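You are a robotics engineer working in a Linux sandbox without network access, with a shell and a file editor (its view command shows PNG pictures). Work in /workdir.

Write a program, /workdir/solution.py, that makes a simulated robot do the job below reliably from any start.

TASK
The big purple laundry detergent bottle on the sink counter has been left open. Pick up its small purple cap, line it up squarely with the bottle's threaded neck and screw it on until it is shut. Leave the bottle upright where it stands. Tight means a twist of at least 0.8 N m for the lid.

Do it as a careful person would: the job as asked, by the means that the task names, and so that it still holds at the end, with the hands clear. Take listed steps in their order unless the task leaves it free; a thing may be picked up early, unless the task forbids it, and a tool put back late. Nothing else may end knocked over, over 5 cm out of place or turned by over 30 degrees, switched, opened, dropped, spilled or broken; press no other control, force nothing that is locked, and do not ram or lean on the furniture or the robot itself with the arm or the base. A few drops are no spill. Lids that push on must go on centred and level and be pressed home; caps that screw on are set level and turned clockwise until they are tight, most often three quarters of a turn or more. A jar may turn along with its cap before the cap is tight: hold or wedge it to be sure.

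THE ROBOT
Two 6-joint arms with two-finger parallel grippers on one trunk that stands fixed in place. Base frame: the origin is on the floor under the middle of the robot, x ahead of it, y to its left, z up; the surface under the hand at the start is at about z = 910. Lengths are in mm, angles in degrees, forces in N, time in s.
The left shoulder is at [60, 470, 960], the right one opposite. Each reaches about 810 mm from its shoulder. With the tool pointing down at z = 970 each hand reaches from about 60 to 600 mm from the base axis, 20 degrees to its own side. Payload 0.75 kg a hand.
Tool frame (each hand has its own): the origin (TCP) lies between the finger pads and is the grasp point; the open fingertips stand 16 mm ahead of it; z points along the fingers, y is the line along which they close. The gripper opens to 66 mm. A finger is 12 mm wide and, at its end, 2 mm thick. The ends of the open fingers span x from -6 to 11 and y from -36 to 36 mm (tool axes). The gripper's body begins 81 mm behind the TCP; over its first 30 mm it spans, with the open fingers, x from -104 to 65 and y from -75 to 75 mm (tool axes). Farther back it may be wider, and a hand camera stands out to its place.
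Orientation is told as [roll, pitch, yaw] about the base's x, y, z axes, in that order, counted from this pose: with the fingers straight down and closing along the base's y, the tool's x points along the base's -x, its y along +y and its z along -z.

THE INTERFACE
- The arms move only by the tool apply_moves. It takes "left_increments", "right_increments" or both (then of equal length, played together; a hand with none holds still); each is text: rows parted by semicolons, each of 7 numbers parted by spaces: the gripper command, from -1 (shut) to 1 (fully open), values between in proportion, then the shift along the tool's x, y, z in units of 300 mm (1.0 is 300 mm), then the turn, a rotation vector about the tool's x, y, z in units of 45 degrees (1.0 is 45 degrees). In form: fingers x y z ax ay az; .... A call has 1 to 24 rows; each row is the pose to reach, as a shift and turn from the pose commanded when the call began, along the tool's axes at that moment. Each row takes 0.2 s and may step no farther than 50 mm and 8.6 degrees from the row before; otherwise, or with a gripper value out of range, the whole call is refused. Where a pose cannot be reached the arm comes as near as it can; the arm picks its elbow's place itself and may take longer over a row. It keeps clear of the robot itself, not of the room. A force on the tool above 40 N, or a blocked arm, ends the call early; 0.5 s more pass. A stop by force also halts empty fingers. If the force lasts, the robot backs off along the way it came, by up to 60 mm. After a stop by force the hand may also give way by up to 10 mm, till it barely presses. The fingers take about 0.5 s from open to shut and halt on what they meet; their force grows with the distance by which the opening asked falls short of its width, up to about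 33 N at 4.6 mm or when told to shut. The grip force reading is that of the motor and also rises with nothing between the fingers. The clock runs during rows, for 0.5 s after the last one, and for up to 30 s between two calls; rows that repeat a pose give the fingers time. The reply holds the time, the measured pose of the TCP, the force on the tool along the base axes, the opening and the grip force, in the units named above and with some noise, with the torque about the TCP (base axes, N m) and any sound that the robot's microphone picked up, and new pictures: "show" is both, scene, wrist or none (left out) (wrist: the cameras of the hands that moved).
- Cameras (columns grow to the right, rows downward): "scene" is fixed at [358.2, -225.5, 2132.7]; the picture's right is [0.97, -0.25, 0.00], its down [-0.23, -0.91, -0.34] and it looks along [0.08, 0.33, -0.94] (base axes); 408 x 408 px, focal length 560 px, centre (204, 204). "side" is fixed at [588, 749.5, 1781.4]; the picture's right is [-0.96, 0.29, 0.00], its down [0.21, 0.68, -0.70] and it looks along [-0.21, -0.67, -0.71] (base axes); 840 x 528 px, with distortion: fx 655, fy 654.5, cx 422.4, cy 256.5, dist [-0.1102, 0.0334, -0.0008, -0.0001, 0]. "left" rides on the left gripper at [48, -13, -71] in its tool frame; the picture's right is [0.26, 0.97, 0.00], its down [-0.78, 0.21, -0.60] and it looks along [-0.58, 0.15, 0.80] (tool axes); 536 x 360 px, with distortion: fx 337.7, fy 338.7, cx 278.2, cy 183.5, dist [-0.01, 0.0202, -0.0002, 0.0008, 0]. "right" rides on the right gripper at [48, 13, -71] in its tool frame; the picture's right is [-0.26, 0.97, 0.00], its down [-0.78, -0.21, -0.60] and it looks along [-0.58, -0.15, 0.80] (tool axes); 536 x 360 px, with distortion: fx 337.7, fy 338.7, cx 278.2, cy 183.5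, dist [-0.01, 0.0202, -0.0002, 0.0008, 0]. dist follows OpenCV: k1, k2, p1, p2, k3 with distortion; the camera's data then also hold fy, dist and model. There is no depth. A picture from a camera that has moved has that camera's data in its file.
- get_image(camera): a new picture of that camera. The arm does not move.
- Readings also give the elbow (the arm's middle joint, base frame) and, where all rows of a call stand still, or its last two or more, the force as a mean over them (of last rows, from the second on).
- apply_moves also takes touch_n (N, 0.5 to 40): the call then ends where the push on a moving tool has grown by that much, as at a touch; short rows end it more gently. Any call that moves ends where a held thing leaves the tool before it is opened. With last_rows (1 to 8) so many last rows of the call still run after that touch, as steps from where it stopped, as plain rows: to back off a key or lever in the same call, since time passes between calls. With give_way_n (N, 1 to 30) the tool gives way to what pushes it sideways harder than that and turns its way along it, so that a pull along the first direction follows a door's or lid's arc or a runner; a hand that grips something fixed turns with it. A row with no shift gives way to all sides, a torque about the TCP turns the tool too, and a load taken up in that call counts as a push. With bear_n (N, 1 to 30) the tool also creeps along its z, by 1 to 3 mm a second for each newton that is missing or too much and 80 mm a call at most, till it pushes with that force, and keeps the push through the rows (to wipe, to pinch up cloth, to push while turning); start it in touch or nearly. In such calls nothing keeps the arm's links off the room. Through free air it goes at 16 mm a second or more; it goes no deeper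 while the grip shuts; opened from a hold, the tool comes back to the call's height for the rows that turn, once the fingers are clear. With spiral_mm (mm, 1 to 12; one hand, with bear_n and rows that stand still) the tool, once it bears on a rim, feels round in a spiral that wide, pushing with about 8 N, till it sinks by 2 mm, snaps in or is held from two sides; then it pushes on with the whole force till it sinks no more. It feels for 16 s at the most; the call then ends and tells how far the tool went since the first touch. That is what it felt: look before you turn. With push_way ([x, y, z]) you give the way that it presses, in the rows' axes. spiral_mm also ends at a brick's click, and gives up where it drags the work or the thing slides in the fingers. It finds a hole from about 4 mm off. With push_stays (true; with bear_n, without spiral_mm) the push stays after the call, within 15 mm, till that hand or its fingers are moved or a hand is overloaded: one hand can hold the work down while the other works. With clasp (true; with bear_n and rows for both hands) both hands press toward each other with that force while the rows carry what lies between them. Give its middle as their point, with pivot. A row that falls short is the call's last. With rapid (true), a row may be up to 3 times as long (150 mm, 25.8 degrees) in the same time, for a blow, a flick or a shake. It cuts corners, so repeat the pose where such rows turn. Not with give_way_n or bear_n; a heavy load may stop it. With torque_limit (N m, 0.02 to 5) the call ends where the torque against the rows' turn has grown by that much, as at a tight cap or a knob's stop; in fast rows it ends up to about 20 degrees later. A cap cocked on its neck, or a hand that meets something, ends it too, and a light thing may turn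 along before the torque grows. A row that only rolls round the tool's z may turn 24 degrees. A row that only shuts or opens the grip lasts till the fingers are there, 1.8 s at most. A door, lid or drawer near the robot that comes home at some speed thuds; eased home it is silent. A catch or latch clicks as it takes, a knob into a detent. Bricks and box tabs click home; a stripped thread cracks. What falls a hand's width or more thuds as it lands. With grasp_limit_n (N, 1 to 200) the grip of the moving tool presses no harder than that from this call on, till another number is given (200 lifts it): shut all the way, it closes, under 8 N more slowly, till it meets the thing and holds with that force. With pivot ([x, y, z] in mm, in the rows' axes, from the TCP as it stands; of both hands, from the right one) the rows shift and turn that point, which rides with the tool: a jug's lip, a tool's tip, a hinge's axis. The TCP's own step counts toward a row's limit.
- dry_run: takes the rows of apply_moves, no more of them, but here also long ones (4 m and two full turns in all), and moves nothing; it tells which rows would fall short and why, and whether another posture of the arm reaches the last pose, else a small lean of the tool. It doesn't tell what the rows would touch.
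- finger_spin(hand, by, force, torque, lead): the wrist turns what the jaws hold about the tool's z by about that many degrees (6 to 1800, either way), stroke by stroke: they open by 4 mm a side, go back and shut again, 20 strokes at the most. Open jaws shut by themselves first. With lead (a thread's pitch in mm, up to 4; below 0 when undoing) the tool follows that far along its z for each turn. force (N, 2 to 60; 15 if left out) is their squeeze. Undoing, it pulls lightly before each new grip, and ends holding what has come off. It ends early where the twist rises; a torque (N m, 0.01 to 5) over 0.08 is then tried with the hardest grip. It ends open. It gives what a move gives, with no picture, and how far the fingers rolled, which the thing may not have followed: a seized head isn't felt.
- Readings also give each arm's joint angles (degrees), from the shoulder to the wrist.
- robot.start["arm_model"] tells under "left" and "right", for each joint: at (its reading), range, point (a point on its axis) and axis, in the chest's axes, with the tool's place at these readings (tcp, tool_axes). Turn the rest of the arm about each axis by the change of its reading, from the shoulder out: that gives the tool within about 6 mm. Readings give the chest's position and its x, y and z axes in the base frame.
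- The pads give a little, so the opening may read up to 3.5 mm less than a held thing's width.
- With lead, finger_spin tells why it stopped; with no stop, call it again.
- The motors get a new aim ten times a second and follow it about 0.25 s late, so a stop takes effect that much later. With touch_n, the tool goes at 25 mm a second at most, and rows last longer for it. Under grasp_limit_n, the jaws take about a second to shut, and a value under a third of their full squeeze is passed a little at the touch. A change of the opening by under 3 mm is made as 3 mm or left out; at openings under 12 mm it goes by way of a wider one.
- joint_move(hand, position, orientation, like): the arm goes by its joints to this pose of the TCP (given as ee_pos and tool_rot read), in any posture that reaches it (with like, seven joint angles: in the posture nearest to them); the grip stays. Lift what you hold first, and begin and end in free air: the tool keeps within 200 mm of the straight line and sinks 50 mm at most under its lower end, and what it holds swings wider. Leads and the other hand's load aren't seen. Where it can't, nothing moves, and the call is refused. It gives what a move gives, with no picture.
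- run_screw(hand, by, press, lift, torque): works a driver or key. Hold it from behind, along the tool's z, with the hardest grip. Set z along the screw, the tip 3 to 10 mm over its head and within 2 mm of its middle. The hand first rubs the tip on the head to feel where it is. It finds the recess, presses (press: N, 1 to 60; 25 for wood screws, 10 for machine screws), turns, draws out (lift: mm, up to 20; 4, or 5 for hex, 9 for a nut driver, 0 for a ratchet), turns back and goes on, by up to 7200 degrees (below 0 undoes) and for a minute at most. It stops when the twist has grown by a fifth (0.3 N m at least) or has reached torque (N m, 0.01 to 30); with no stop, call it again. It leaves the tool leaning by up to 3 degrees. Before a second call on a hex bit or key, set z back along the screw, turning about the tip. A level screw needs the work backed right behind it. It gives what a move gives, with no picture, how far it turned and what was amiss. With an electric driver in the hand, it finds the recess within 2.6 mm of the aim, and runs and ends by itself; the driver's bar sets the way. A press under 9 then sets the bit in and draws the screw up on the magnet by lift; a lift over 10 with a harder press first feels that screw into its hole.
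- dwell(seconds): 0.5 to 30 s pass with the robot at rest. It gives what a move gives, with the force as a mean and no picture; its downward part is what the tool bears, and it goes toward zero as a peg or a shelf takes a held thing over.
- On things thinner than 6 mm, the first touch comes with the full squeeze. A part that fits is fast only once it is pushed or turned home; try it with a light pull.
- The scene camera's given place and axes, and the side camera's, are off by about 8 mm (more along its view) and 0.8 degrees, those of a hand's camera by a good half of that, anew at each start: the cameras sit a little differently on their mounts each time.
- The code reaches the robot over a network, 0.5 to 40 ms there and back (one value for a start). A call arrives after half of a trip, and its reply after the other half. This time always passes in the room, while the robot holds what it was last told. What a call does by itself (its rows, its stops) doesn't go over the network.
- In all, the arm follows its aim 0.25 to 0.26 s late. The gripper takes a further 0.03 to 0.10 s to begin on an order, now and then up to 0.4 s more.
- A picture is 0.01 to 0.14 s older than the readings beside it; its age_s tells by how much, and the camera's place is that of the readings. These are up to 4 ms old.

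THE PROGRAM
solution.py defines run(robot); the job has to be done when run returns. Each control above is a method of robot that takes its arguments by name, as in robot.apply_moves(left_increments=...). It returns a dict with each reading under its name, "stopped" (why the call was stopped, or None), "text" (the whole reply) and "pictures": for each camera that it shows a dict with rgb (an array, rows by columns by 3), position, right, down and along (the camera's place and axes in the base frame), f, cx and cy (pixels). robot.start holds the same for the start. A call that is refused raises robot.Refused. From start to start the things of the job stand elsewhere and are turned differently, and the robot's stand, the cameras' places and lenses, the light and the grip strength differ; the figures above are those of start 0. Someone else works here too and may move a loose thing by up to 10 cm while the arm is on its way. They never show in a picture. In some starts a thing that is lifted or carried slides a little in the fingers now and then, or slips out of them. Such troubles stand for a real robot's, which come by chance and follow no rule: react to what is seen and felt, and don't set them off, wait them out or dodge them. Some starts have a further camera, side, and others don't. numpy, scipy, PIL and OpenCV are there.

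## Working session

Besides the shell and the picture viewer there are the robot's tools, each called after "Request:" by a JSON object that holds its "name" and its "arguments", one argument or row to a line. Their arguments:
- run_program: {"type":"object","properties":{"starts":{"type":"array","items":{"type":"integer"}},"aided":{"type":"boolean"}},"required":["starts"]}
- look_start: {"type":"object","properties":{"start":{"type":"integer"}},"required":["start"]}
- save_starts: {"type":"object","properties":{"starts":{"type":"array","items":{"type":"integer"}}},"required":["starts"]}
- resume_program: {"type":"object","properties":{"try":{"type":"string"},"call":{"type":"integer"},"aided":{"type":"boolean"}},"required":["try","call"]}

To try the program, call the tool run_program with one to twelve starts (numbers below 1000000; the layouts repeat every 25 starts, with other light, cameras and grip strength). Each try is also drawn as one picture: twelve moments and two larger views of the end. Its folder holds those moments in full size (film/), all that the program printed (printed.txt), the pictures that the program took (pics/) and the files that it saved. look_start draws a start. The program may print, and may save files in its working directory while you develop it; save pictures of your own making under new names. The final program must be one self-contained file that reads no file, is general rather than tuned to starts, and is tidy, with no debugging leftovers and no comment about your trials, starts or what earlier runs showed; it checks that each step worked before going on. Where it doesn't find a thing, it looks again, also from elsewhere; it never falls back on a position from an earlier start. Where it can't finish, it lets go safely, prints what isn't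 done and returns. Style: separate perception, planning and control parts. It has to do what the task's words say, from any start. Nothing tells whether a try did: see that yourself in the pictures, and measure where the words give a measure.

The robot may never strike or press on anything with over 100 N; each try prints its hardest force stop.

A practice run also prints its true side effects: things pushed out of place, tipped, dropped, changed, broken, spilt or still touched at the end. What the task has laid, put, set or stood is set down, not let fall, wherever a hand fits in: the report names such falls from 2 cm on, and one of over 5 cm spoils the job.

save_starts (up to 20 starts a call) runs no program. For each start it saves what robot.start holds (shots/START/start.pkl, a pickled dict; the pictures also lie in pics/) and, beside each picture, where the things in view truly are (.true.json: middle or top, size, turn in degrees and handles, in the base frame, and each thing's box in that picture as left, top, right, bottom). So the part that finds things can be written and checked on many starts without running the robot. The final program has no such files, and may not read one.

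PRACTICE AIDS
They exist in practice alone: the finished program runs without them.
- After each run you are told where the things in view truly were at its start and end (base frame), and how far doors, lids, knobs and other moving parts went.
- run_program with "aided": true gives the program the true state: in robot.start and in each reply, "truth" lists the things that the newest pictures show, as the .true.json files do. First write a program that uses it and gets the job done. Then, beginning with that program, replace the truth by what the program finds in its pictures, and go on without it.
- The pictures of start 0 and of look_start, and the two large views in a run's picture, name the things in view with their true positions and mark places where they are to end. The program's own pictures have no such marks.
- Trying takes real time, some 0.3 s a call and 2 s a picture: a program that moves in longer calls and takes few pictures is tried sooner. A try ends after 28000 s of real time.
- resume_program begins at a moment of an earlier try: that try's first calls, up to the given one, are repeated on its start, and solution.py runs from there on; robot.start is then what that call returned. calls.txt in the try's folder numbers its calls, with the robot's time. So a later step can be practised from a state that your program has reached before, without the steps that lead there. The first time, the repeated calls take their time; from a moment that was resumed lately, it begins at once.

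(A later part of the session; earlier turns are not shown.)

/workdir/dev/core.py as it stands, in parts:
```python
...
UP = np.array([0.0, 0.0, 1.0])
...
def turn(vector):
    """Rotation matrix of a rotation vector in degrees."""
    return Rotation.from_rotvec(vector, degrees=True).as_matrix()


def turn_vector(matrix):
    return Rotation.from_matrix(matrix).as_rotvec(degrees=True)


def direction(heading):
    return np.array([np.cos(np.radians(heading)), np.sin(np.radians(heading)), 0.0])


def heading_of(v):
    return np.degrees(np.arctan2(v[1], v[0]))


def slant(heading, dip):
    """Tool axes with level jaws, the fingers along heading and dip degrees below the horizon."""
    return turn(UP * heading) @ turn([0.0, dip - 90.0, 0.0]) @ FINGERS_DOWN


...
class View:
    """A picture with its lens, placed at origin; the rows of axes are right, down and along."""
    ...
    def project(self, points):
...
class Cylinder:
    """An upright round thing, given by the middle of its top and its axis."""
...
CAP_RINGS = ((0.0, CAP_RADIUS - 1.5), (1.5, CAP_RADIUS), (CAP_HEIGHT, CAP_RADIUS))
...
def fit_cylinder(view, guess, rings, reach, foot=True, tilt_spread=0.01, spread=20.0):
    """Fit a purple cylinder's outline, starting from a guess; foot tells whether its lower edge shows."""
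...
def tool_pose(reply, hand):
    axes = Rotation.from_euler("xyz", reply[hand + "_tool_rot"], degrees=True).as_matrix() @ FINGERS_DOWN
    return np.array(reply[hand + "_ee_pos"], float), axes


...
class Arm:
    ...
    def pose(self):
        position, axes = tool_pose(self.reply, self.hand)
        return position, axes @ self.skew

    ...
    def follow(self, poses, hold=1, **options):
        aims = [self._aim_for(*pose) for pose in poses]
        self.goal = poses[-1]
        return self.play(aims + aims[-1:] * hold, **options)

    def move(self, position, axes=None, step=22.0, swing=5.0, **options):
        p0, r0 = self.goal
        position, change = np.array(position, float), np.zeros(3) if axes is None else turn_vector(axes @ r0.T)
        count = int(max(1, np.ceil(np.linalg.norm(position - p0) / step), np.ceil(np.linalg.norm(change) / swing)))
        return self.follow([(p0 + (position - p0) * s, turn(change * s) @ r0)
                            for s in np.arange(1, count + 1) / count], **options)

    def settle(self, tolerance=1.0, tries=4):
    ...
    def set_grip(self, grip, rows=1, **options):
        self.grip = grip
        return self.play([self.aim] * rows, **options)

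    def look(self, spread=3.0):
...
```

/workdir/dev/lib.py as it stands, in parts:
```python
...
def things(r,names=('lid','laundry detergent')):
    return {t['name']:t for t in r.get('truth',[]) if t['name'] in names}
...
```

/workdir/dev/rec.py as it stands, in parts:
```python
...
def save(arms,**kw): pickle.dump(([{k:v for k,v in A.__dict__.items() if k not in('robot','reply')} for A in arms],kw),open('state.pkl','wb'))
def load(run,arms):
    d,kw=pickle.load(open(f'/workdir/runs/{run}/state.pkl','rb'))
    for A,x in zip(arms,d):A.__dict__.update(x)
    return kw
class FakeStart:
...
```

```bash
cd /workdir && d=$(ls -d runs/* | tail -1); echo $d; sed 's/ q\[[^]]*\]//' $d/out.txt | cut -c1-200 | head -70
```

```text
runs/014_start0
#1 t213 l n1 p[549.4, 218.2, 1177.3] ypr[ 6.6 29.2  1.1] F[0 0 5] T[0.07, 0.22, 0.33] g54.8/33 position=[549.5, 218.4, 1177.1] orientation=[2.0, -60.8, 4.9] 
  dq [-0.0, -0.0, -0.0, -0.0, 0.0, -0.0] tau [0.08, 2.6, 1.99, 0.58, 0.11, -0.08]
   TRUE lau [541, 206, 1052] y-43 t0 lid [541, 206, 1177] y-105 t0
#3 t215 l n6 p[549.5, 217.9, 1177.3] ypr[ 6.9 30.1  1.2] F[-11  11  -4] T[-0.22, -0.51, -0.27] g54.8/33  
  dq [0.04, -0.26, -1.04, -0.16, 0.17, -0.75] tau [2.29, 1.94, -2.04, 0.01, -2.42, -0.11]
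   TRUE lau [541, 206, 1051] y-43 t0 lid [541, 206, 1177] y-104 t0
#5 t217 l n6 p[550.8, 215.9, 1177.7] ypr[ 7.  31.3  1.5] F[-17  14 -12] T[-0.19, -0.52, -0.27] g54.8/33  
  dq [0.09, -1.02, -1.12, -0.83, -0.08, -0.74] tau [2.58, -1.09, -5.68, -0.94, -4.1, -0.08]
   TRUE lau [542, 205, 1052] y-43 t0 lid [542, 205, 1177] y-104 t0
#7 t219 l n6 p[552.1, 213.5, 1178.1] ypr[ 6.9 32.2  2. ] F[-18  16 -18] T[-0.13, -0.53, -0.24] g54.8/33  
  dq [0.07, -1.74, -1.4, -1.22, -0.14, -0.79] tau [3.06, -3.8, -8.04, -1.44, -5.05, -0.04]
   TRUE lau [543, 204, 1052] y-43 t1 lid [544, 202, 1178] y-104 t1
#9 t220 l n6 p[553.4, 211.2, 1178.4] ypr[ 7.  33.5  2.4] F[ 5 -5  6] T[-0.1, 0.06, 0.04] g54.8/32  STOP stopped in row 6 (left hand): the force on the tool passed its limit at 40 N (the readings are f
  dq [-0.0, -0.0, -0.0, -0.0, 0.0, -0.0] tau [-1.1, 1.45, 2.67, 0.36, 1.74, -0.1]
   TRUE lau [542, 203, 1053] y-43 t2 lid [544, 200, 1178] y-104 t2
#11 t222 l n6 p[551.8, 211.0, 1178.4] ypr[ 7.3 34.6  2.4] F[-17  17 -22] T[-0.23, -0.59, -0.25] g54.5/32  
  dq [-0.02, 0.08, -1.45, -0.37, 0.11, -0.87] tau [3.73, -5.88, -9.36, -1.66, -5.55, -0.12]
   TRUE lau [542, 203, 1053] y-42 t1 lid [543, 200, 1178] y-104 t1
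#13 t224 l n6 p[554.1, 211.5, 1177.8] ypr[ 7.4 33.4  1.9] F[10 -9 11] T[-0.21, 0.42, 0.28] g54.5/32  
  dq [0.04, -0.1, -0.01, 0.14, 0.05, -0.72] tau [-1.55, 2.85, 5.04, 0.67, 2.95, -0.27]
   TRUE lau [544, 202, 1052] y-42 t1 lid [545, 200, 1178] y-104 t1
#15 t226 l n6 p[553.5, 213.3, 1177.3] ypr[ 7.4 32.5  1.7] F[ 7 -8 14] T[-0.15, 0.48, 0.24] g54.5/33  
  dq [0.05, 0.35, 0.68, 0.46, -0.12, -0.3] tau [-2.01, 4.72, 5.86, 0.9, 2.74, -0.19]
   TRUE lau [544, 203, 1052] y-43 t0 lid [544, 202, 1177] y-104 t0
#17 t227 l n6 p[552.7, 214.9, 1177.3] ypr[ 7.1 31.4  1.5] F[ 8 -9 18] T[0.09, 0.48, 0.34] g54.5/32  
  dq [0.07, 1.08, 0.86, 0.97, 0.26, -0.02] tau [-2.15, 6.53, 7.64, 1.65, 3.22, -0.04]
   TRUE lau [544, 203, 1051] y-43 t0 lid [544, 203, 1177] y-105 t0
#19 t229 l n6 p[552.6, 215.4, 1177.4] ypr[ 6.5 30.1  1.3] F[ 11 -10  23] T[0.18, 0.44, 0.35] g54.5/32  
  dq [0.08, 1.67, 1.21, 1.5, 0.8, 0.45] tau [-1.87, 8.51, 9.91, 2.5, 3.98, 0.03]
#21 t231 l n6 p[552.3, 215.7, 1177.2] ypr[ 6.1 28.9  1.2] F[ 16 -13  28] T[0.31, 0.43, 0.42] g54.5/32  
  dq [0.05, 2.17, 1.67, 2.0, 1.16, 0.91] tau [-1.79, 10.35, 12.5, 3.42, 4.98, 0.11]
   TRUE lau [543, 203, 1051] y-43 t0 lid [543, 203, 1177] y-106 t0
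#23 t232 l n6 p[552.1, 215.6, 1177.1] ypr[ 5.7 27.8  1.1] F[ 1 -2  1] T[-0.01, 0.01, -0.1] g54.5/32  STOP stopped in row 5 (left hand): the force on the tool passed its limit at 40 N (the readings are
  dq [-0.0, -0.0, -0.0, -0.0, 0.0, -0.0] tau [-0.63, -0.0, 0.52, 0.02, 0.55, 0.04]
   TRUE lau [543, 203, 1051] y-43 t0 lid [543, 203, 1177] y-107 t0
#25 t234 l n6 p[552.3, 215.8, 1177.0] ypr[ 5.7 26.9  1. ] F[  8 -10  14] T[0.24, 0.44, 0.36] g54.5/32  
  dq [-0.07, 0.13, 1.18, 0.23, -0.34, 0.71] tau [-2.43, 4.1, 6.11, 1.36, 2.76, 0.09]
#27 t236 l n6 p[552.3, 216.2, 1177.2] ypr[ 5.3 25.6  1. ] F[ 12 -12  19] T[0.28, 0.4, 0.49] g54.5/32  
  dq [-0.09, 0.6, 1.7, 0.86, 0.0, 1.06] tau [-2.19, 5.82, 8.5, 2.18, 3.54, 0.07]
#29 t237 l n6 p[551.0, 217.3, 1177.8] ypr[ 4.9 24.4  0.7] F[ 15 -14  25] T[0.31, 0.44, 0.4] g54.5/32  
  dq [-0.11, 1.35, 1.95, 1.35, 0.31, 1.33] tau [-2.53, 8.63, 11.66, 3.12, 4.52, 0.15]
   TRUE lau [542, 204, 1052] y-43 t0 lid [542, 204, 1177] y-108 t0
#31 t239 l n6 p[550.5, 217.0, 1177.2] ypr[ 4.8 25.3  0.9] F[-4  5  4] T[0.18, -0.55, -0.3] g54.5/32  
  dq [-0.04, 1.31, 0.54, 1.17, 0.85, 0.71] tau [0.95, 3.54, 1.37, 1.06, -0.33, 0.24]
   TRUE lau [541, 204, 1051] y-44 t0 lid [541, 204, 1177] y-108 t0
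#33 t241 l n6 p[549.7, 216.9, 1177.1] ypr[ 5.3 26.9  0.9] F[-10   9  -5] T[-0.01, -0.46, -0.36] g54.5/32  
  dq [-0.06, 0.9, 0.13, 0.13, 0.18, 0.58] tau [1.67, 0.71, -2.5, -0.15, -2.0, 0.11]
   TRUE lau [541, 204, 1051] y-44 t0 lid [541, 204, 1177] y-107 t0
#35 t242 l n6 p[550.2, 216.2, 1176.9] ypr[ 5.9 28.3  0.9] F[-16  14 -12] T[-0.05, -0.47, -0.33] g54.5/32  
  dq [-0.04, 0.21, -0.03, -0.56, -0.45, 0.23] tau [2.38, -1.56, -5.97, -1.03, -3.81, 0.07]
   TRUE lau [541, 204, 1051] y-43 t0 lid [541, 204, 1177] y-107 t0
#37 t244 l n6 p[551.0, 214.7, 1177.3] ypr[ 6.  29.4  1.2] F[-16  14 -19] T[-0.12, -0.54, -0.29] g54.5/32  
  dq [-0.02, -0.4, -0.39, -1.04, -0.59, 0.05] tau [2.62, -5.26, -8.92, -1.89, -4.63, -0.02]
   TRUE lau [541, 203, 1052] y-43 t0 lid [542, 203, 1177] y-106 t0
```

```bash
cd /workdir
cat > solution.py <<'E'
import sys,os
sys.path.insert(0,'/workdir/dev')
from core import *
import rec,lib,pickle
def fit(v,g,rings,r=30,**k): return fit_cylinder(v,fit_cylinder(v,g,rings,r,**k),rings,8,**k)
@rec.wrap
def run(robot):
    F=rec.FakeStart('008_start0');L=Arm(F,'left');R=Arm(F,'right');S=rec.load('012_start0',(L,R))
    for A in(L,R):A.robot=robot;A.reply=robot.start
    N=lambda:len(robot.log)-1
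    def tr():
        r=robot.get_image(camera='right');T=lib.things(r);print('    rel',(T['lid']['yaw']-T['laundry detergent']['yaw']+180)%360-180)
    L.grip=-1;L.trim*=0
    L.reply=robot.joint_move(hand='left',position=L.reply['left_ee_pos'],orientation=L.reply['left_tool_rot'])
    L.aim=tool_pose(L.reply,'left');L.goal=L.pose();L.lifting=False
    p,r=L.goal;L.follow([(p,turn(UP*-14*s)@r) for s in np.arange(1,6)/5]);tr()
    cap=Cylinder(L.pose()[0]+UP*15);dip=29
    def see():
        nonlocal cap
        v=L.look();cap=fit(v,cap,CAP_RINGS[:2]+((30,29),),20,foot=False);print(N(),'cap',cap.top,round(cap.seen,2),'rel',turn(-UP*heading_of(L.pose()[1][:,2]))@(cap.top-L.pose()[0]))
    L.set_grip(1);see();h=heading_of(L.goal[1][:,2])
    L.move(cap.top-UP*16);L.move(cap.top-UP*16-direction(h)*60,step=10)
    h0=-38
    L.follow([(cap.top-UP*16-direction(a)*60,slant(a,dip)) for a in np.linspace(h,h0,10)]);see()
    L.move(cap.top-UP*16-direction(h0)*25,slant(h0,dip),step=10);L.settle();see()
    L.move(cap.top-UP*16,slant(h0,dip),step=8);L.settle();see()
    L.set_grip(-1);tr();print(N(),'gripped')
    rec.save((L,R),cap=cap)
    L.SHOULDER_LAG=0;p0,r0=L.pose();dp=np.zeros(3);dr=np.zeros(3)
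    def go(a,dz):
        nonlocal dp,dr
        r=turn(UP*a)@r0
        ok=L.move(p0+dp-UP*dz,turn(turn(UP*a)@dr)@r,step=3,swing=1,hold=2)
        p,q=L.pose();dp+=0.7*(p0-p)*[1,1,0];e=turn(-UP*a)@turn_vector(r@q.T);dr+=0.7*e*[1,1,0];print('    e',p0-p,e,'dp',dp,dr);tr();return ok
    for dz in(10,20,30,35,40,40):
        if not go(0,dz):return
    for a in range(-3,-28,-3):
        if not go(a,40):return
E
```

```text
(no output)
```

Request:
{"name": "resume_program", "arguments": {
  "try": "012_start0",
  "call": 207,
  "aided": true
}}

```text
start 0: the program ran to its end; ended at 261 s after 52 calls; force stops 0; side effects: detergent/cap is still touched; picture: runs/015_start0/film.png
truly, at the start (base frame, mm): laundry detergent middle [541.0, 192.0, 1051.0], turned -33.0 degrees; dish cloth middle [530.0, -640.0, 911.0], its own corners [[709.0, -767.0, 911.0], [660.0, -471.0, 911.0], [359.0, -515.0, 911.0], [411.0, -814.0, 911.0]], 100% lying open; dinner plate middle [510.0, -250.0, 920.0], turned 90.0 degrees
truly, at the end (base frame, mm): laundry detergent middle [540.0, 205.0, 1052.0], turned -51.0 degrees; lid middle [542.0, 206.0, 1177.0], turned -141.0 degrees; sponge middle [450.0, 20.0, 926.0]; dinner plate middle [510.0, -250.0, 920.0], turned 90.0 degrees; mug middle [758.0, -66.0, 958.0], turned 130.0 degrees; tap spout middle [789.0, 545.0, 1182.0], turned to 0.0 degrees (shut 0.0, open 60.0)
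truly, parts that move: tap spout turns from 0 (shut) to 60 (open) degrees: 0 at the start, 0 to 0 on the way, 0 at the end
```

```bash
cd /workdir && d=$(ls -d runs/* | tail -1); echo $d; grep -E "^[^#]|/3[0-9] " $d/out.txt | sed 's/ q\[[^]]*\]//' | cut -c1-150
```

```text
runs/015_start0
#1 t213 l n1 p[549.4, 218.2, 1177.3] ypr[ 6.6 29.2  1.1] F[0 0 5] T[0.08, 0.2, 0.3] g54.8/33 position=[549.5, 218.4, 1177.1] orientation=[2.0, -60.8, 
#2 t215 l n6 p[549.2, 216.2, 1176.5] ypr[-7.  29.2  0.7] F[ 16 -14   8] T[0.15, 0.13, 0.4] g54.8/33  
   TRUE lau [540, 205, 1051] y-44 t0 lid [540, 205, 1177] y-118 t0
    rel -74.0
5 cap [ 549.2  216.9 1191.7] 0.77 rel [-0.2  0.8 15.2]
9 cap [ 547.5  206.3 1193.7] 0.75 rel [ 65.  -11.4  24.5]
15 cap [ 546.5  207.6 1193.3] 0.66 rel [24.   0.6 12.1]
20 cap [ 545.4  208.8 1193.2] 0.63 rel [-1.7  0.5 15.5]
#21 t236 l n1 p[546.0, 207.3, 1177.6] ypr[-39.1  31.6  -1.4] F[ 9 -2  0] T[-0.35, -0.36, 0.07] g55.5/33  
    rel -74.0
22 gripped
#23 t238 l n6 p[546.3, 207.2, 1177.6] ypr[-39.   31.5  -1.4] F[ 7  0 11] T[0.22, 0.47, -0.17] g55.5/32  
    e [-0.3  0.1  0. ] [ 0.   0.1 -0.1] dp [-0.2  0.1  0. ] [0.  0.1 0. ]
    rel -74.0
#25 t240 l n6 p[546.2, 207.2, 1177.5] ypr[-38.9  30.3  -1.2] F[10 -4 19] T[0.35, 0.34, -0.17] g55.5/32  
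    e [-0.2  0.1  0.1] [ 0.7  1.1 -0.3] dp [-0.3  0.1  0. ] [0.5 0.9 0. ]
    rel -74.0
#27 t241 l n6 p[544.8, 207.3, 1177.5] ypr[-38.7  29.4  -1. ] F[18 -6 25] T[0.44, 0.24, -0.13] g55.5/33  
    e [1.2 0.  0.1] [ 1.1  1.9 -0.4] dp [0.5 0.1 0. ] [1.2 2.2 0. ]
   TRUE lau [539, 205, 1052] y-44 t0 lid [539, 205, 1177] y-118 t0
    rel -74.0
#29 t243 l n4 p[543.3, 207.3, 1177.3] ypr[-38.9  30.   -1.1] F[-1 -1 11] T[-0.25, -0.8, 0.26] g55.5/33  
    e [2.7 0.  0.3] [ 0.8  1.4 -0.2] dp [2.4 0.1 0. ] [1.8 3.2 0. ]
   TRUE lau [537, 205, 1051] y-45 t0 lid [537, 205, 1177] y-118 t0
    rel -73.0
#31 t244 l n4 p[543.1, 207.1, 1177.4] ypr[-39.   30.9  -1.1] F[-10   3  10] T[-0.23, -0.77, 0.13] g55.5/33  
    e [2.9 0.2 0.2] [ 0.2  0.7 -0.1] dp [4.4 0.3 0. ] [1.9 3.7 0. ]
    rel -73.0
#33 t245 l n3 p[543.3, 207.0, 1177.4] ypr[-39.   31.3  -1.2] F[-14   5  10] T[-0.25, -0.72, 0.23] g55.5/32  
    e [2.7 0.3 0.2] [ 0.   0.4 -0.1] dp [6.3 0.5 0. ] [1.9 4.  0. ]
    rel -73.0
#35 t247 l n6 p[542.9, 206.1, 1178.0] ypr[-41.9  31.9  -1.4] F[-18   5   9] T[-0.01, -0.7, 0.37] g55.5/33  
    e [ 3.1  1.2 -0.4] [-0.2 -0.2 -0.2] dp [8.5 1.3 0. ] [1.8 3.8 0. ]
   TRUE lau [537, 205, 1051] y-45 t0 lid [537, 205, 1177] y-121 t0
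    rel -76.0
#37 t249 l n6 p[543.5, 205.6, 1178.9] ypr[-45.1  31.8  -1.6] F[-22   4  10] T[0.07, -0.44, 0.46] g55.5/32  
    e [ 2.5  1.7 -1.3] [ 0.  -0.3 -0. ] dp [10.2  2.5  0. ] [1.8 3.7 0. ]
   TRUE lau [537, 205, 1052] y-45 t0 lid [538, 205, 1177] y-124 t0
    rel -79.0
#39 t250 l n6 p[544.3, 205.7, 1179.7] ypr[-47.9  31.5  -1.8] F[-18   2  10] T[0.07, -0.56, 0.63] g55.5/33  
    e [ 1.7  1.6 -2.1] [ 0.3 -0.2 -0.2] dp [11.4  3.6  0. ] [2.  3.5 0. ]
   TRUE lau [538, 206, 1052] y-46 t0 lid [539, 206, 1177] y-126 t0
    rel -80.0
#41 t252 l n6 p[545.0, 205.2, 1180.1] ypr[-50.6  31.6  -1.9] F[-20   2  10] T[-0.06, -0.52, 0.76] g55.5/33  
    e [ 1.   2.1 -2.5] [ 0.3 -0.4 -0.5] dp [12.1  5.1  0. ] [2.2 3.3 0. ]
   TRUE lau [539, 206, 1052] y-46 t0 lid [540, 206, 1177] y-129 t1
    rel -83.0
#43 t254 l n6 p[546.3, 205.2, 1181.1] ypr[-53.5  31.6  -1.9] F[-20   2  11] T[-0.41, -0.27, 0.54] g55.5/33  
    e [-0.3  2.1 -3.5] [ 0.4 -0.4 -0.5] dp [11.9  6.6  0. ] [2.4 3.  0. ]
   TRUE lau [540, 206, 1052] y-47 t1 lid [542, 206, 1177] y-131 t1
    rel -84.0
#45 t256 l n6 p[545.0, 204.5, 1181.2] ypr[-56.4  31.3  -1.7] F[-17  -2  12] T[-0.07, -0.51, 1.11] g55.5/33  
    e [ 1.   2.8 -3.6] [ 0.4 -0.  -0.7] dp [12.6  8.5  0. ] [2.7 3.  0. ]
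   TRUE lau [540, 205, 1052] y-47 t0 lid [541, 205, 1177] y-134 t0
    rel -87.0
#47 t257 l n6 p[544.8, 204.8, 1182.0] ypr[-59.2  31.2  -2. ] F[-17  -3  12] T[-0.36, -0.26, 1.16] g55.5/33  
    e [ 1.2  2.5 -4.4] [ 0.6 -0.1 -0.9] dp [13.4 10.3  0. ] [3.2 2.9 0. ]
   TRUE lau [540, 205, 1052] y-48 t1 lid [541, 206, 1177] y-137 t1
    rel -89.0
#49 t259 l n6 p[545.4, 205.7, 1182.5] ypr[-61.9  31.5  -1.9] F[-20  -2  12] T[-0.23, -0.11, 1.35] g55.5/33  
    e [ 0.6  1.6 -4.9] [ 0.4 -0.3 -1.2] dp [13.9 11.4  0. ] [3.5 2.7 0. ]
   TRUE lau [540, 205, 1052] y-48 t1 lid [542, 206, 1177] y-139 t1
    rel -91.0
#51 t261 l n6 p[545.1, 205.8, 1182.8] ypr[-65.1  31.6  -1.5] F[-20  -4  13] T[-0.11, 0.1, 1.27] g55.5/33  
    e [ 0.9  1.5 -5.2] [ 0.1 -0.1 -1. ] dp [14.5 12.5  0. ] [3.5 2.7 0. ]
   TRUE lau [540, 205, 1052] y-51 t1 lid [542, 206, 1177] y-141 t1
    rel -90.0
```

```bash
cd /workdir && ls runs/015_start0 runs/015_start0/film; python - <<'E'
import cv2,glob,numpy as np
fs=sorted(glob.glob('runs/015_start0/film/*'))
print([ (f,cv2.imread(f).shape) for f in fs[-3:]])
E
```

```text
runs/015_start0:
calls.txt
film
film.png
log.pkl
out.txt
pics
printed.txt
solution.py
state.pkl

runs/015_start0/film:
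00_213s.png
01_213s.png
02_226s.png
03_226s.png
04_226s.png
05_238s.png
06_238s.png
07_252s.png
08_252s.png
09_252s.png
10_261s.png
11_261s.png
[('runs/015_start0/film/09_252s.png', (400, 640, 3)), ('runs/015_start0/film/10_261s.png', (400, 640, 3)), ('runs/015_start0/film/11_261s.png', (400, 640, 3))]
```

View /workdir/runs/015_start0/film.png

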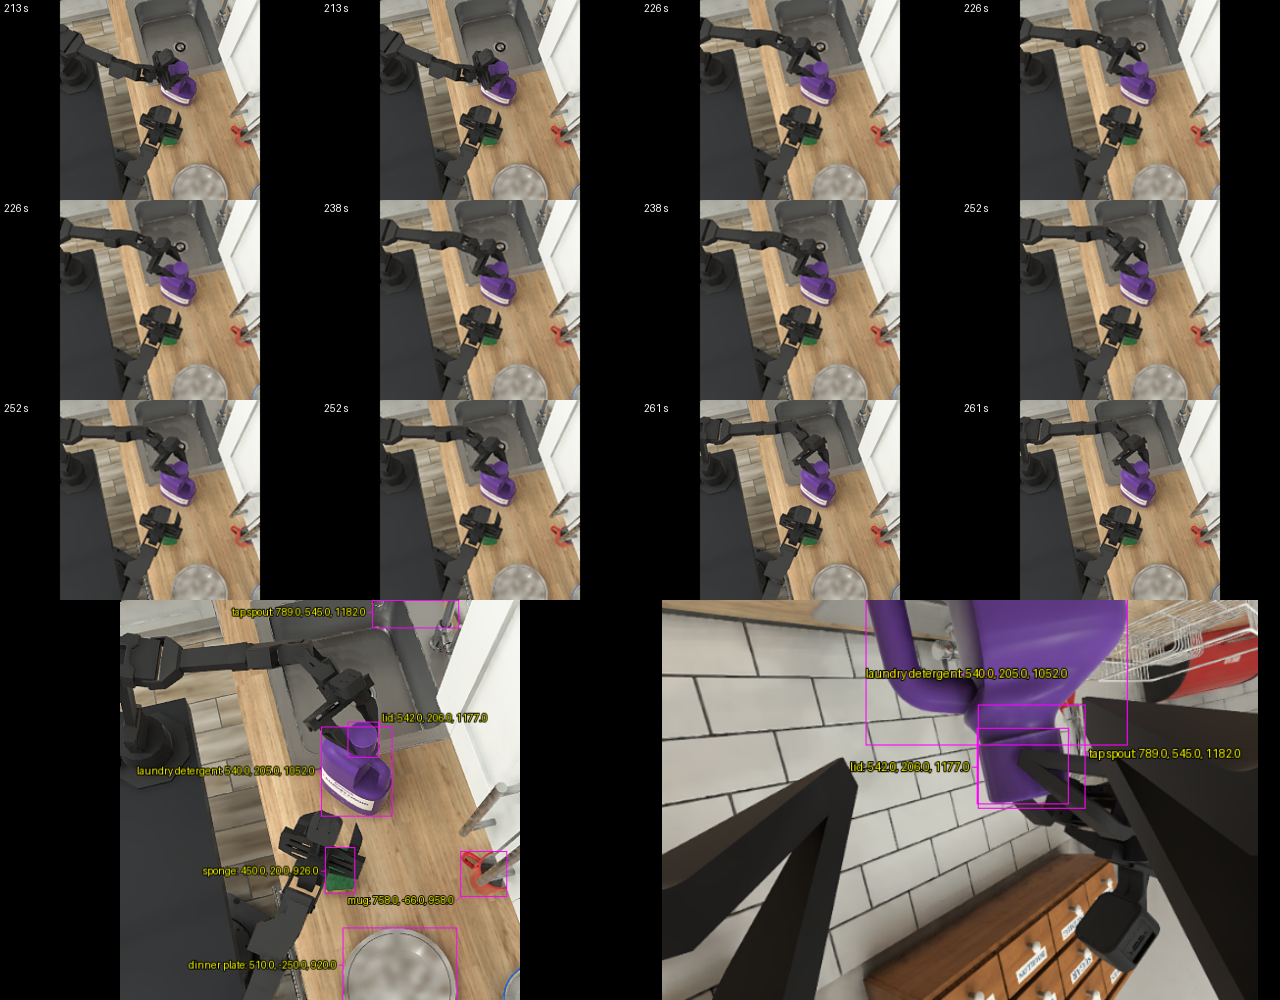

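```bash
cd /workdir && python - <<'E'
import sys;sys.path.insert(0,'dev')
from core import *
import pickle
log=pickle.load(open('runs/008_start0/log.pkl','rb'))
ims=[]
for cam in('side','scene'):
    v=View(log[0]['pictures'][cam])
    X,Y=np.meshgrid(np.arange(380,720,.5),np.arange(380,60,-.5))
    px=v.project(np.stack([X,Y,0*X+910],-1)).astype(np.float32)
    im=cv2.remap(v.rgb[:,:,::-1].copy(),px[...,0],px[...,1],cv2.INTER_CUBIC)
    for c,yaw,col in(((541,192),-33,(0,255,0)),((540,205),-47,(0,0,255))):
        q=np.array([[82,46,0],[-82,46,0],[-82,-46,0],[82,-46,0]])@turn(UP*yaw).T+[*c,0]
        cv2.polylines(im,[np.c_[(q[:,0]-380)*2,(380-q[:,1])*2].astype(np.int32)],True,col,1)
    ims.append(im)
cv2.imwrite('dev/m0.png',np.hstack(ims))
E
```

```text
(no output)
```

View /workdir/dev/m0.png

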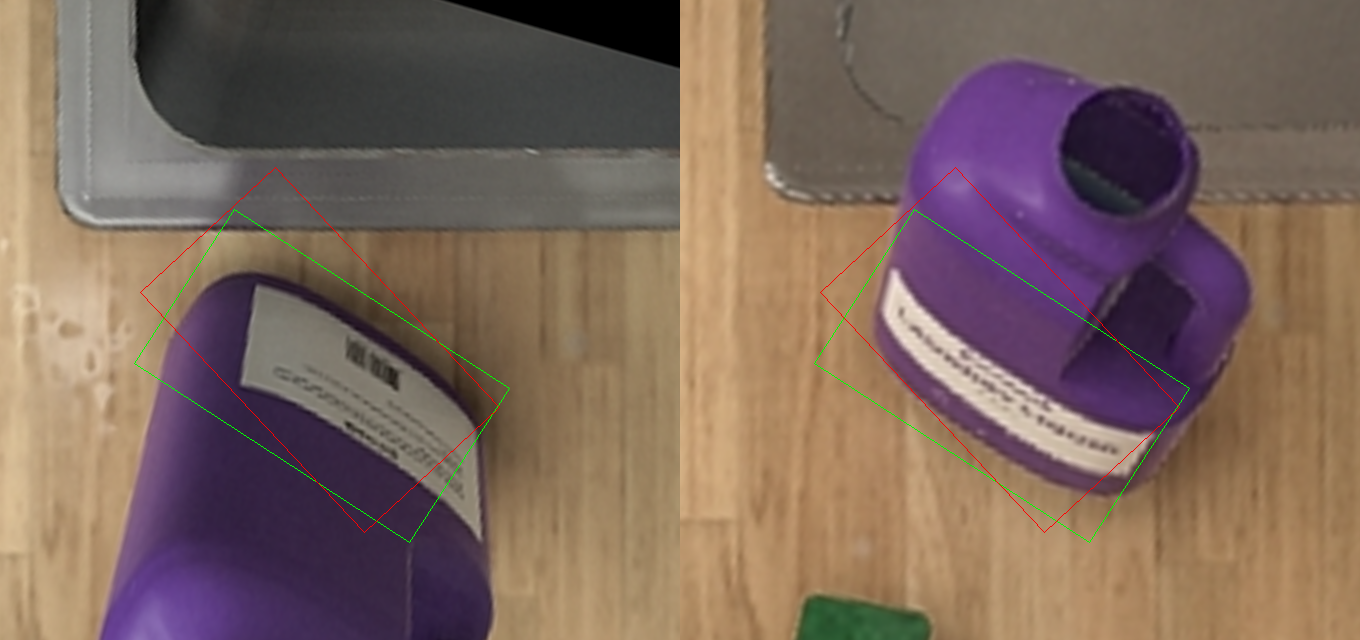

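```bash
cd /workdir
python - <<'E'
import pickle,glob,re
for f in sorted(glob.glob('runs/*/log.pkl')):
    log=pickle.load(open(f,'rb'))
    for i,r in enumerate(log):
        for l in r.get('text','').split('\n'):
            if 'out of reach' in l: 
                h=l.split()[0]
                print(f[5:17],i,l[50:330],r[h+'_joint angles'],r['call'][1].get(h+'_increments','')[:70])
m=pickle.load(open('runs/008_start0/log.pkl','rb'))[0]['arm_model']['left'];print(m['range'])
E
```

```text
007_start11/ 25 arm can: row 2 (row 2: the arm can't take that pose from this posture; short by 3.0 mm and 2.0 degrees) [24.4, 0.7, 0.0, 125.0, 26.0, 3.6, -23.9] 1.00000 -0.00183 -0.00677 0.02093 0.01037 -0.07741 0.00443; 1.00000 -0
007_start11/ 45 arm can: row 10 (row 10: the arm is stretched; short by 4.0 mm and 0.0 degrees) [42.9, 32.8, 0.0, 17.7, 2.0, 79.6, 3.3] -1.00000 -0.01043 0.06527 0.02617 -0.03426 0.00202 -0.02237; -1.00000 
007_start11/ 46 arm can: row 1 (row 1: the arm is stretched; short by 39.0 mm and 0.0 degrees) [43.4, 33.0, 0.0, 17.4, 1.8, 79.4, 3.6] -1.00000 -0.03190 0.13247 0.04198 0.00000 0.00000 0.00000; -1.00000 -0
007_start11/ 47 arm can: row 1 (row 1: the arm is stretched; short by 35.0 mm and 0.0 degrees) [43.9, 33.1, 0.0, 17.0, 1.4, 79.5, 4.0] -1.00000 -0.02962 0.12303 0.03904 0.00000 0.00000 0.00000; -1.00000 -0
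007_start11/ 48 arm can: row 1 (row 1: the arm is stretched; short by 36.0 mm and 0.0 degrees) [44.1, 33.4, 0.0, 16.6, 1.3, 79.6, 4.2] -1.00000 -0.02776 0.11348 0.04042 0.00000 0.00000 0.00000; -1.00000 -0
007_start11/ 49 arm can: row 1 (row 1: the arm is stretched; short by 33.0 mm and 0.0 degrees) [44.5, 34.0, 0.0, 15.3, 1.0, 80.2, 4.5] -1.00000 -0.02759 0.10886 0.03768 0.00000 0.00000 0.00000; -1.00000 -0
007_start11/ 55 arm can: row 1 (row 1: the arm is stretched; short by 21.0 mm and 1.0 degrees) [47.4, 36.4, 0.0, 14.0, 0.3, 78.1, 4.6] -1.00000 -0.06532 -0.00657 -0.09562 -0.01040 -0.05486 0.01088; -1.0000
007_start11/ 57 arm can: row 1 (row 1: the arm is stretched; short by 4.0 mm and 0.0 degrees) [48.5, 37.3, 0.0, 14.4, -0.2, 77.2, 5.7] -1.00000 -0.00343 0.01287 0.01019 -0.00023 -0.00032 0.00032; -1.00000 
012_start0/l 2 rm can: row 1 (row 1: the arm can't take that pose from this posture; short by 0.0 mm and 3.0 degrees) [12.7, 13.8, 0.0, 71.4, 58.7, 63.9, -71.3] 1.00000 0.00000 0.00000 0.00000 0.00000 0.00000 0.00000
[[-175.0, 175.0], [-104.0, 70.0], [0.0, 0.0], [2.0, 178.0], [-175.0, 175.0], [-105.0, 126.0], [-175.0, 175.0]]
```

```bash
cd /workdir && cat > dev/strokes.py <<'E'
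from core import *
from scipy.spatial.transform import Slerp
SEATED=CAP_RINGS[:2]+((30,29),)
def fit(v,g,rings,r=30,**k): return fit_cylinder(v,fit_cylinder(v,g,rings,r,**k),rings,8,**k)
class Swinger:
    def __init__(s,L,cap,dip,N): s.L,s.cap,s.dip,s.N=L,cap,dip,N
    def see(s):
        L=s.L;v=L.look();s.cap=fit(v,s.cap,SEATED,20,foot=False);print(s.N(),'cap',s.cap.top,round(s.cap.seen,2),'rel',turn(-UP*heading_of(L.pose()[1][:,2]))@(s.cap.top-L.pose()[0]))
    def at(s,h,back): return s.cap.top-UP*16-direction(h)*back,slant(h,s.dip)
    def heading(s): return heading_of(s.L.goal[1][:,2])
    def release(s):
        L=s.L;L.set_grip(1);s.see();h=s.heading()
        L.move(*s.at(h,0));L.move(*s.at(h,55),step=8)
    def around(s,h):
        h0=s.heading();s.L.follow([s.at(a,55) for a in np.linspace(h0,h,int(abs(h-h0)/4)+2)[1:]])
    def survey(s,hs):
        T=[]
        for h in hs:
            s.around(h);s.see();T.append((h,s.cap.top,s.L.skew))
        s.hs=np.array(hs,float);s.tops=np.array([t[1] for t in T]);s.skews=Slerp(s.hs,Rotation.from_matrix([t[2] for t in T]))
    def top(s,h): return np.array([np.interp(h,s.hs,s.tops[:,k]) for k in range(3)])
    def grasp(s,h):
        L=s.L;s.around(h);s.see()
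        L.move(*s.at(h,25),step=10);L.settle();s.see()
        L.move(*s.at(h,0),step=8);L.settle();L.set_grip(-1)
        s.base=L.goal[0]-s.top(h);s.h=h
    def poses(s,h1,step=2.5,shift=np.zeros(3)):
        n=int(np.ceil(abs(h1-s.h)/step));out=[]
        for f in np.arange(1,n+1)/n:
            h=s.h+(h1-s.h)*f
            out.append((s.base+s.top(h)+shift*f,slant(h,s.dip)@s.skews(np.clip(h,s.hs[0],s.hs[-1])).as_matrix().T@s.L.skew))
        s.h=h1;s.base=s.base+shift;return out
E
cat > solution.py <<'E'
import sys,os
sys.path.insert(0,'/workdir/dev')
from strokes import *
import rec,lib,pickle
@rec.wrap
def run(robot):
    F=rec.FakeStart('008_start0');L=Arm(F,'left');R=Arm(F,'right');S=rec.load('010_start0',(L,R))
    for A in(L,R):A.robot=robot;A.reply=robot.start
    N=lambda:len(robot.log)-1
    def tr():
        r=robot.get_image(camera='right');T=lib.things(r);rel=(T['lid']['yaw']-T['laundry detergent']['yaw']+180)%360-180;print('    rel',rel);return rel
    L.move(L.goal[0]+UP*14)
    W=Swinger(L,Cylinder([543,193,1200]),27,N)
    W.release();W.survey([-70,-50,-30,-10,5])
    for k in range(4):
        W.grasp(5);rel=tr();print(N(),'gripped')
        if k==0:
            for j in range(3):
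                L.move(L.goal[0]+[0,-10,0],step=2);W.base+=[0,-10,0];tr()
        for h in(-10,-25,-40,-55,-65):
            if -90<rel<0 and rel+h-W.h<-78: h=W.h-78-rel+4
            L.follow(W.poses(h),hold=0);rel=tr()
            if -90<rel<-68:break
        W.release()
        if -90<rel<-68:break
    W.grasp(-35);tr();print(N(),'gripped')
    W.L=W.N=None
    rec.save((L,R),W=W)
E
```

```text
(no output)
```

Request:
{"name": "resume_program", "arguments": {
  "try": "010_start0",
  "call": 140,
  "aided": true
}}

```text
start 0: the program ran to its end; ended at 262 s after 115 calls; force stops 0; side effects: detergent was pushed out of place; detergent/cap is still touched; picture: runs/016_start0/film.png
truly, at the start (base frame, mm): laundry detergent middle [541.0, 192.0, 1051.0], turned -33.0 degrees; dish cloth middle [530.0, -640.0, 911.0], its own corners [[709.0, -767.0, 911.0], [660.0, -471.0, 911.0], [359.0, -515.0, 911.0], [411.0, -814.0, 911.0]], 100% lying open; dinner plate middle [510.0, -250.0, 920.0], turned 90.0 degrees
truly, at the end (base frame, mm): laundry detergent middle [548.0, 150.0, 1052.0], turned -92.0 degrees; lid middle [548.0, 150.0, 1177.0], turned -162.0 degrees; sponge middle [450.0, 20.0, 926.0]; mug middle [758.0, -66.0, 958.0], turned 130.0 degrees; dinner plate middle [510.0, -250.0, 920.0], turned 90.0 degrees
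truly, parts that move: tap spout turns from 0 (shut) to 60 (open) degrees: 0 at the start, 0 to 0 on the way, 0 at the end
```

```bash
cd /workdir && d=$(ls -d runs/* | tail -1); echo $d; grep -E "^[^#]|/3[0-9] " $d/out.txt | sed 's/ q\[[^]]*\]//' | grep -v "    rel" | cut -c1-150; tail -1 $d/calls.txt
```

```text
runs/016_start0
#1 t141 l n2 p[536.8, 205.1, 1176.4] ypr[-71.   25.4   0.6] F[-17   1   2] T[-0.39, -0.5, 0.41] g56.5/32  
   TXT left hand out of reach, approached as far as the arm can: row 1 (row 1: the arm can't take that pose from this posture; short by 0.0 mm and 3.0
   TRUE lau [540, 191, 1051] y-34 t0 lid [540, 191, 1179] y90 t0
3 cap [ 542.8  192.  1202.8] 0.74 rel [14.2  0.8 26.1]
   TRUE lau [541, 192, 1051] y-34 t0 lid [541, 192, 1179] y76 t0
7 cap [ 544.1  189.9 1204. ] 0.74 rel [59.7 -7.  35. ]
9 cap [ 549.3  186.2 1202.2] 0.77 rel [60.8 -9.1 31.2]
11 cap [ 550.6  195.8 1193.9] 0.74 rel [46.4  2.8 26.2]
13 cap [ 553.2  203.4 1195.2] 0.92 rel [50.3  2.3 35.9]
15 cap [ 551.2  205.7 1195.5] 1.0 rel [46.1 -3.  35.3]
17 cap [ 551.5  205.6 1195.2] 1.0 rel [46.5 -4.8 33.1]
23 cap [ 550.2  205.2 1194.4] 0.82 rel [23.4 -0.9 15.4]
#29 t173 l n1 p[550.3, 204.8, 1180.1] ypr[ 6.4 29.1  0.7] F[ 11 -12   4] T[0.38, 0.05, 0.39] g54.5/33  
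   TRUE lau [541, 192, 1052] y-34 t0 lid [541, 192, 1179] y76 t0
30 gripped
#31 t175 l n6 p[551.5, 202.5, 1180.3] ypr[ 6.9 29.1  0.9] F[-12  16  -2] T[-0.12, -0.2, -0.35] g54.5/33  
   TRUE lau [542, 191, 1052] y-33 t0 lid [542, 190, 1179] y76 t0
#33 t176 l n6 p[553.5, 194.7, 1180.4] ypr[ 7.1 28.9  1.1] F[-12  17  -2] T[-0.07, -0.14, -0.37] g54.5/33  
   TRUE lau [544, 183, 1052] y-33 t0 lid [544, 183, 1179] y77 t0
#35 t178 l n6 p[553.5, 184.3, 1180.5] ypr[ 7.  28.8  1.4] F[-13  18  -3] T[0.05, -0.21, -0.32] g54.5/33  
   TRUE lau [544, 173, 1052] y-33 t1 lid [544, 172, 1179] y77 t0
#37 t180 l n6 p[552.8, 174.5, 1179.6] ypr[-7.9 28.4  0.4] F[ 13 -14   7] T[0.38, 0.21, 0.36] g54.5/33  
   TRUE lau [542, 163, 1051] y-46 t0 lid [542, 163, 1179] y62 t0
#39 t182 l n6 p[552.0, 170.6, 1179.2] ypr[-24.3  28.7  -0.1] F[ 14 -10   8] T[0.19, 0.23, 0.2] g54.5/33  
   TRUE lau [542, 163, 1051] y-46 t0 lid [542, 163, 1179] y46 t0
#41 t183 l n6 p[547.6, 162.2, 1181.3] ypr[-41.1  27.8  -0.8] F[-17   8  -2] T[-0.2, -0.45, 0.23] g54.5/32  
   TRUE lau [540, 161, 1051] y-50 t0 lid [540, 161, 1179] y31 t0
#43 t185 l n6 p[547.4, 158.3, 1185.0] ypr[-56.7  26.3  -0.9] F[-14   4  -1] T[0.06, -0.19, 0.33] g54.5/33  
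   TRUE lau [543, 158, 1052] y-57 t0 lid [543, 159, 1179] y16 t0
#45 t186 l n4 p[543.4, 157.6, 1186.7] ypr[-67.1  25.9  -0.9] F[-15   2  -2] T[-0.21, -0.33, 0.4] g54.5/32  
   TRUE lau [540, 158, 1051] y-60 t0 lid [540, 158, 1178] y6 t0
48 cap [ 550.2  205.2 1194.4] 0.0 rel [-40.2  26.4   7.5]
   TRUE lau [542, 159, 1051] y-64 t0 lid [542, 159, 1178] y-33 t0
52 cap [ 552.7  172.  1193.7] 0.61 rel [ 57.1 -31.   15. ]
   TRUE lau [542, 159, 1051] y-64 t0 lid [542, 159, 1178] y-31 t0
55 cap [ 551.1  172.5 1193.5] 0.9 rel [23.4 -0.3 15.3]
#61 t207 l n1 p[551.2, 172.3, 1178.8] ypr[ 6.4 28.8  0.7] F[ 5 -5  0] T[0.05, -0.55, -0.35] g54.2/33  
   TRUE lau [541, 160, 1051] y-64 t0 lid [541, 160, 1178] y-32 t0
62 gripped
#63 t209 l n6 p[553.5, 171.4, 1178.0] ypr[-7.8 28.7  0.3] F[ 13 -12   7] T[0.27, 0.37, 0.39] g54.2/33  
   TRUE lau [542, 160, 1051] y-66 t0 lid [542, 160, 1178] y-45 t0
#65 t210 l n6 p[553.5, 167.2, 1177.7] ypr[-24.2  28.7  -0.2] F[ 16 -12   8] T[0.36, 0.59, 0.21] g54.2/33  
   TRUE lau [544, 160, 1052] y-68 t0 lid [543, 160, 1178] y-61 t0
#67 t212 l n6 p[549.9, 158.6, 1179.5] ypr[-41.1  27.8  -0.9] F[-14   5  -3] T[-0.04, -0.25, 0.26] g54.2/33  
   TRUE lau [543, 156, 1051] y-74 t0 lid [543, 156, 1178] y-76 t0
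#69 t214 l n6 p[550.0, 155.7, 1183.1] ypr[-56.7  26.8  -1. ] F[-16   5  -3] T[-0.06, -0.23, 0.38] g54.2/33  
   TRUE lau [545, 156, 1051] y-76 t0 lid [545, 156, 1178] y-91 t0
#71 t215 l n4 p[546.0, 154.6, 1185.0] ypr[-66.9  26.   -0.8] F[-17   4  -2] T[0.14, -0.13, 0.37] g54.2/33  
   TRUE lau [543, 155, 1051] y-80 t0 lid [543, 155, 1177] y-101 t0
74 cap [ 545.6  156.4 1199.5] 0.59 rel [-1.  -0.2 13.5]
78 cap [ 554.3  168.6 1193.3] 1.0 rel [62.4 14.2  7.9]
82 cap [ 552.3  168.2 1193.2] 0.76 rel [22.8 -0.3 15.6]
#88 t236 l n1 p[551.4, 168.0, 1179.5] ypr[ 7.  29.1  0.8] F[ 5 -3  1] T[0.04, -0.21, -0.08] g55.0/33  
   TRUE lau [542, 156, 1052] y-80 t0 lid [542, 156, 1177] y-101 t0
89 gripped
#90 t238 l n6 p[555.8, 166.4, 1179.0] ypr[-7.7 28.8  0.3] F[ 15 -14   8] T[0.19, 0.46, 0.37] g55.0/33  
   TRUE lau [545, 156, 1051] y-83 t0 lid [545, 156, 1177] y-116 t0
#92 t239 l n6 p[554.4, 163.0, 1178.4] ypr[-24.3  28.7  -0.2] F[15 -9  6] T[0.27, 0.3, 0.19] g55.0/33  
   TRUE lau [545, 155, 1052] y-83 t0 lid [545, 155, 1177] y-131 t0
#94 t241 l n6 p[552.9, 155.5, 1180.4] ypr[-40.5  28.   -0.9] F[-13   8  -1] T[0.0, -0.02, 0.1] g55.0/33  
   TRUE lau [546, 153, 1052] y-87 t0 lid [546, 153, 1177] y-146 t0
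#96 t243 l n6 p[551.4, 150.7, 1184.0] ypr[-56.5  26.8  -1. ] F[-15   6  -3] T[-0.02, -0.15, 0.31] g55.0/32  
   TRUE lau [548, 150, 1052] y-92 t0 lid [547, 150, 1177] y-161 t0
   TRUE lau [548, 150, 1051] y-92 t0 lid [548, 150, 1177] y-162 t0
99 cap [ 552.1  151.7 1196.9] 0.63 rel [-0.9  2.1 12.2]
103 cap [ 557.5  153.8 1192.2] 0.75 rel [58.4  3.5  9.8]
109 cap [ 556.1  154.9 1192.2] 0.8 rel [22.4  0.8 17.6]
#114 t262 l n1 p[556.1, 154.1, 1175.9] ypr[-35.7  28.9  -0.6] F[-9  5  0] T[0.03, -0.2, 0.0] g55.5/33  
   TRUE lau [548, 150, 1052] y-92 t0 lid [548, 150, 1177] y-162 t0
115 gripped
255 261.5 s get_image
```

```bash
cd /workdir && cat > solution.py <<'E'
import sys,os
sys.path.insert(0,'/workdir/dev')
from strokes import *
import rec,lib,pickle
@rec.wrap
def run(robot):
    F=rec.FakeStart('008_start0');L=Arm(F,'left');R=Arm(F,'right');S=rec.load('016_start0',(L,R))
    for A in(L,R):A.robot=robot;A.reply=robot.start
    N=lambda:len(robot.log)-1
    W=S['W'];W.L=L;W.N=N
    def tr():
        r=robot.get_image(camera='right');T=lib.things(r);rel=(T['lid']['yaw']-T['laundry detergent']['yaw']+180)%360-180;print('    rel',rel);return rel
    L.SHOULDER_LAG=0
    def bent(p,r,f):
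        h=heading_of(r[:,2]);return p+f*(direction(-32)*7-UP*55),turn(direction(h+90)*3.5*f)@r
    p,r=L.goal
    for a,b in((0,.4),(.4,.7),(.7,1)):
        L.follow([bent(p,r,f) for f in np.linspace(a,b,7)[1:]]);tr()
    for h in range(-38,-70,-3):
        ok=L.follow([bent(*q,1) for q in W.poses(h,1)]);tr()
        if not ok:break
E
```

```text
(no output)
```

Request:
{"name": "resume_program", "arguments": {
  "try": "016_start0",
  "call": 255,
  "aided": true
}}

```text
start 0: the program ran to its end; ended at 282 s after 28 calls; force stops 0; side effects: detergent was pushed out of place; detergent/cap is still touched; picture: runs/017_start0/film.png
truly, at the start (base frame, mm): laundry detergent middle [541.0, 192.0, 1051.0], turned -33.0 degrees; dish cloth middle [530.0, -640.0, 911.0], its own corners [[709.0, -767.0, 911.0], [660.0, -471.0, 911.0], [359.0, -515.0, 911.0], [411.0, -814.0, 911.0]], 100% lying open; dinner plate middle [510.0, -250.0, 920.0], turned 90.0 degrees
truly, at the end (base frame, mm): laundry detergent middle [547.0, 145.0, 1052.0], turned -110.0 degrees; lid middle [546.0, 145.0, 1177.0], turned 166.0 degrees; sponge middle [450.0, 20.0, 926.0]; mug middle [758.0, -66.0, 958.0], turned 130.0 degrees; dinner plate middle [510.0, -250.0, 920.0], turned 90.0 degrees
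truly, parts that move: tap spout turns from 0 (shut) to 60 (open) degrees: 0 at the start, 0 to 0 on the way, 0 at the end
```

```bash
cd /workdir && d=$(ls -d runs/* | tail -1); echo $d; grep -E "^[^#]|/3[0-9] " $d/out.txt | sed 's/ q\[[^]]*\]//' | cut -c1-150; tail -1 $d/calls.txt
```

```text
runs/017_start0
#1 t264 l n7 p[558.6, 153.9, 1175.8] ypr[-35.3  27.3  -0.5] F[ 7 -3 20] T[0.24, 0.48, -0.1] g55.5/33  
   TRUE lau [549, 150, 1052] y-92 t1 lid [550, 149, 1177] y-162 t1
    rel -70.0
#3 t265 l n7 p[558.8, 153.7, 1175.6] ypr[-35.4  26.5  -0.4] F[ 5 -4 26] T[0.4, 0.38, -0.01] g55.5/33  
    rel -70.0
#5 t267 l n7 p[560.4, 153.5, 1175.5] ypr[-35.1  25.5  -0.4] F[10 -4 34] T[0.23, 0.48, -0.05] g55.5/33  
   TRUE lau [550, 149, 1052] y-92 t1 lid [552, 149, 1177] y-162 t1
    rel -70.0
#7 t269 l n4 p[560.0, 152.2, 1176.0] ypr[-38.2  24.8  -0.4] F[ 4 -3 30] T[0.1, -0.06, 0.15] g55.5/34  
   TRUE lau [550, 149, 1052] y-92 t1 lid [552, 149, 1177] y-164 t1
    rel -72.0
#9 t270 l n4 p[558.5, 151.8, 1176.8] ypr[-41.2  24.5  -0.4] F[-7  3 21] T[-0.23, -0.59, 0.33] g55.5/33  
   TRUE lau [550, 149, 1052] y-92 t1 lid [551, 149, 1177] y-167 t1
    rel -75.0
#11 t271 l n4 p[555.5, 151.3, 1177.3] ypr[-44.6  24.6  -0.2] F[-20   9  14] T[-0.29, -0.6, 0.45] g55.5/33  
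   TRUE lau [548, 150, 1052] y-92 t0 lid [549, 150, 1177] y-170 t0
    rel -78.0
#13 t273 l n4 p[556.7, 151.0, 1177.8] ypr[-47.   24.8  -0.2] F[-20   9  13] T[-0.29, -0.48, 0.51] g55.5/33  
   TRUE lau [550, 150, 1052] y-94 t0 lid [550, 150, 1177] y-172 t0
    rel -78.0
#15 t274 l n4 p[557.3, 150.8, 1179.0] ypr[-50.1  24.6  -0.1] F[-20   9  12] T[-0.26, -0.5, 0.64] g55.5/33  
   TRUE lau [552, 150, 1051] y-96 t0 lid [552, 150, 1177] y-175 t0
    rel -79.0
#17 t275 l n4 p[556.7, 150.7, 1179.4] ypr[-53.1  24.4  -0. ] F[-14   6  16] T[-0.15, -0.4, 0.82] g55.5/33  
   TRUE lau [552, 150, 1051] y-96 t0 lid [552, 150, 1177] y-178 t0
    rel -82.0
#19 t277 l n4 p[556.0, 150.0, 1180.2] ypr[-55.9  24.3   0. ] F[-12   4  16] T[-0.25, -0.4, 0.7] g55.5/33  
   TRUE lau [552, 150, 1052] y-98 t0 lid [551, 150, 1177] y179 t0
    rel -83.0
#21 t278 l n4 p[553.9, 148.3, 1180.7] ypr[-59.3  24.1   0.3] F[-10   2  18] T[-0.21, -0.38, 0.7] g55.5/32  
   TRUE lau [550, 148, 1052] y-101 t0 lid [550, 148, 1177] y176 t0
    rel -83.0
#23 t279 l n4 p[551.7, 147.2, 1181.5] ypr[-62.3  24.    0.6] F[-14   3  16] T[-0.23, -0.25, 0.74] g55.5/32  
   TRUE lau [549, 147, 1052] y-104 t0 lid [548, 147, 1177] y173 t0
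    rel -83.0
#25 t281 l n4 p[550.0, 146.0, 1182.1] ypr[-65.7  23.9   0.7] F[-15   2  16] T[-0.13, -0.17, 0.77] g55.5/33  
   TRUE lau [548, 146, 1052] y-107 t0 lid [547, 146, 1177] y170 t0
    rel -83.0
#27 t282 l n4 p[548.8, 144.9, 1182.6] ypr[-69.1  23.9   0.8] F[-16   2  16] T[-0.13, -0.07, 0.74] g55.5/33  
   TRUE lau [547, 145, 1052] y-110 t0 lid [546, 145, 1177] y166 t0
    rel -84.0
283 281.9 s get_image
```

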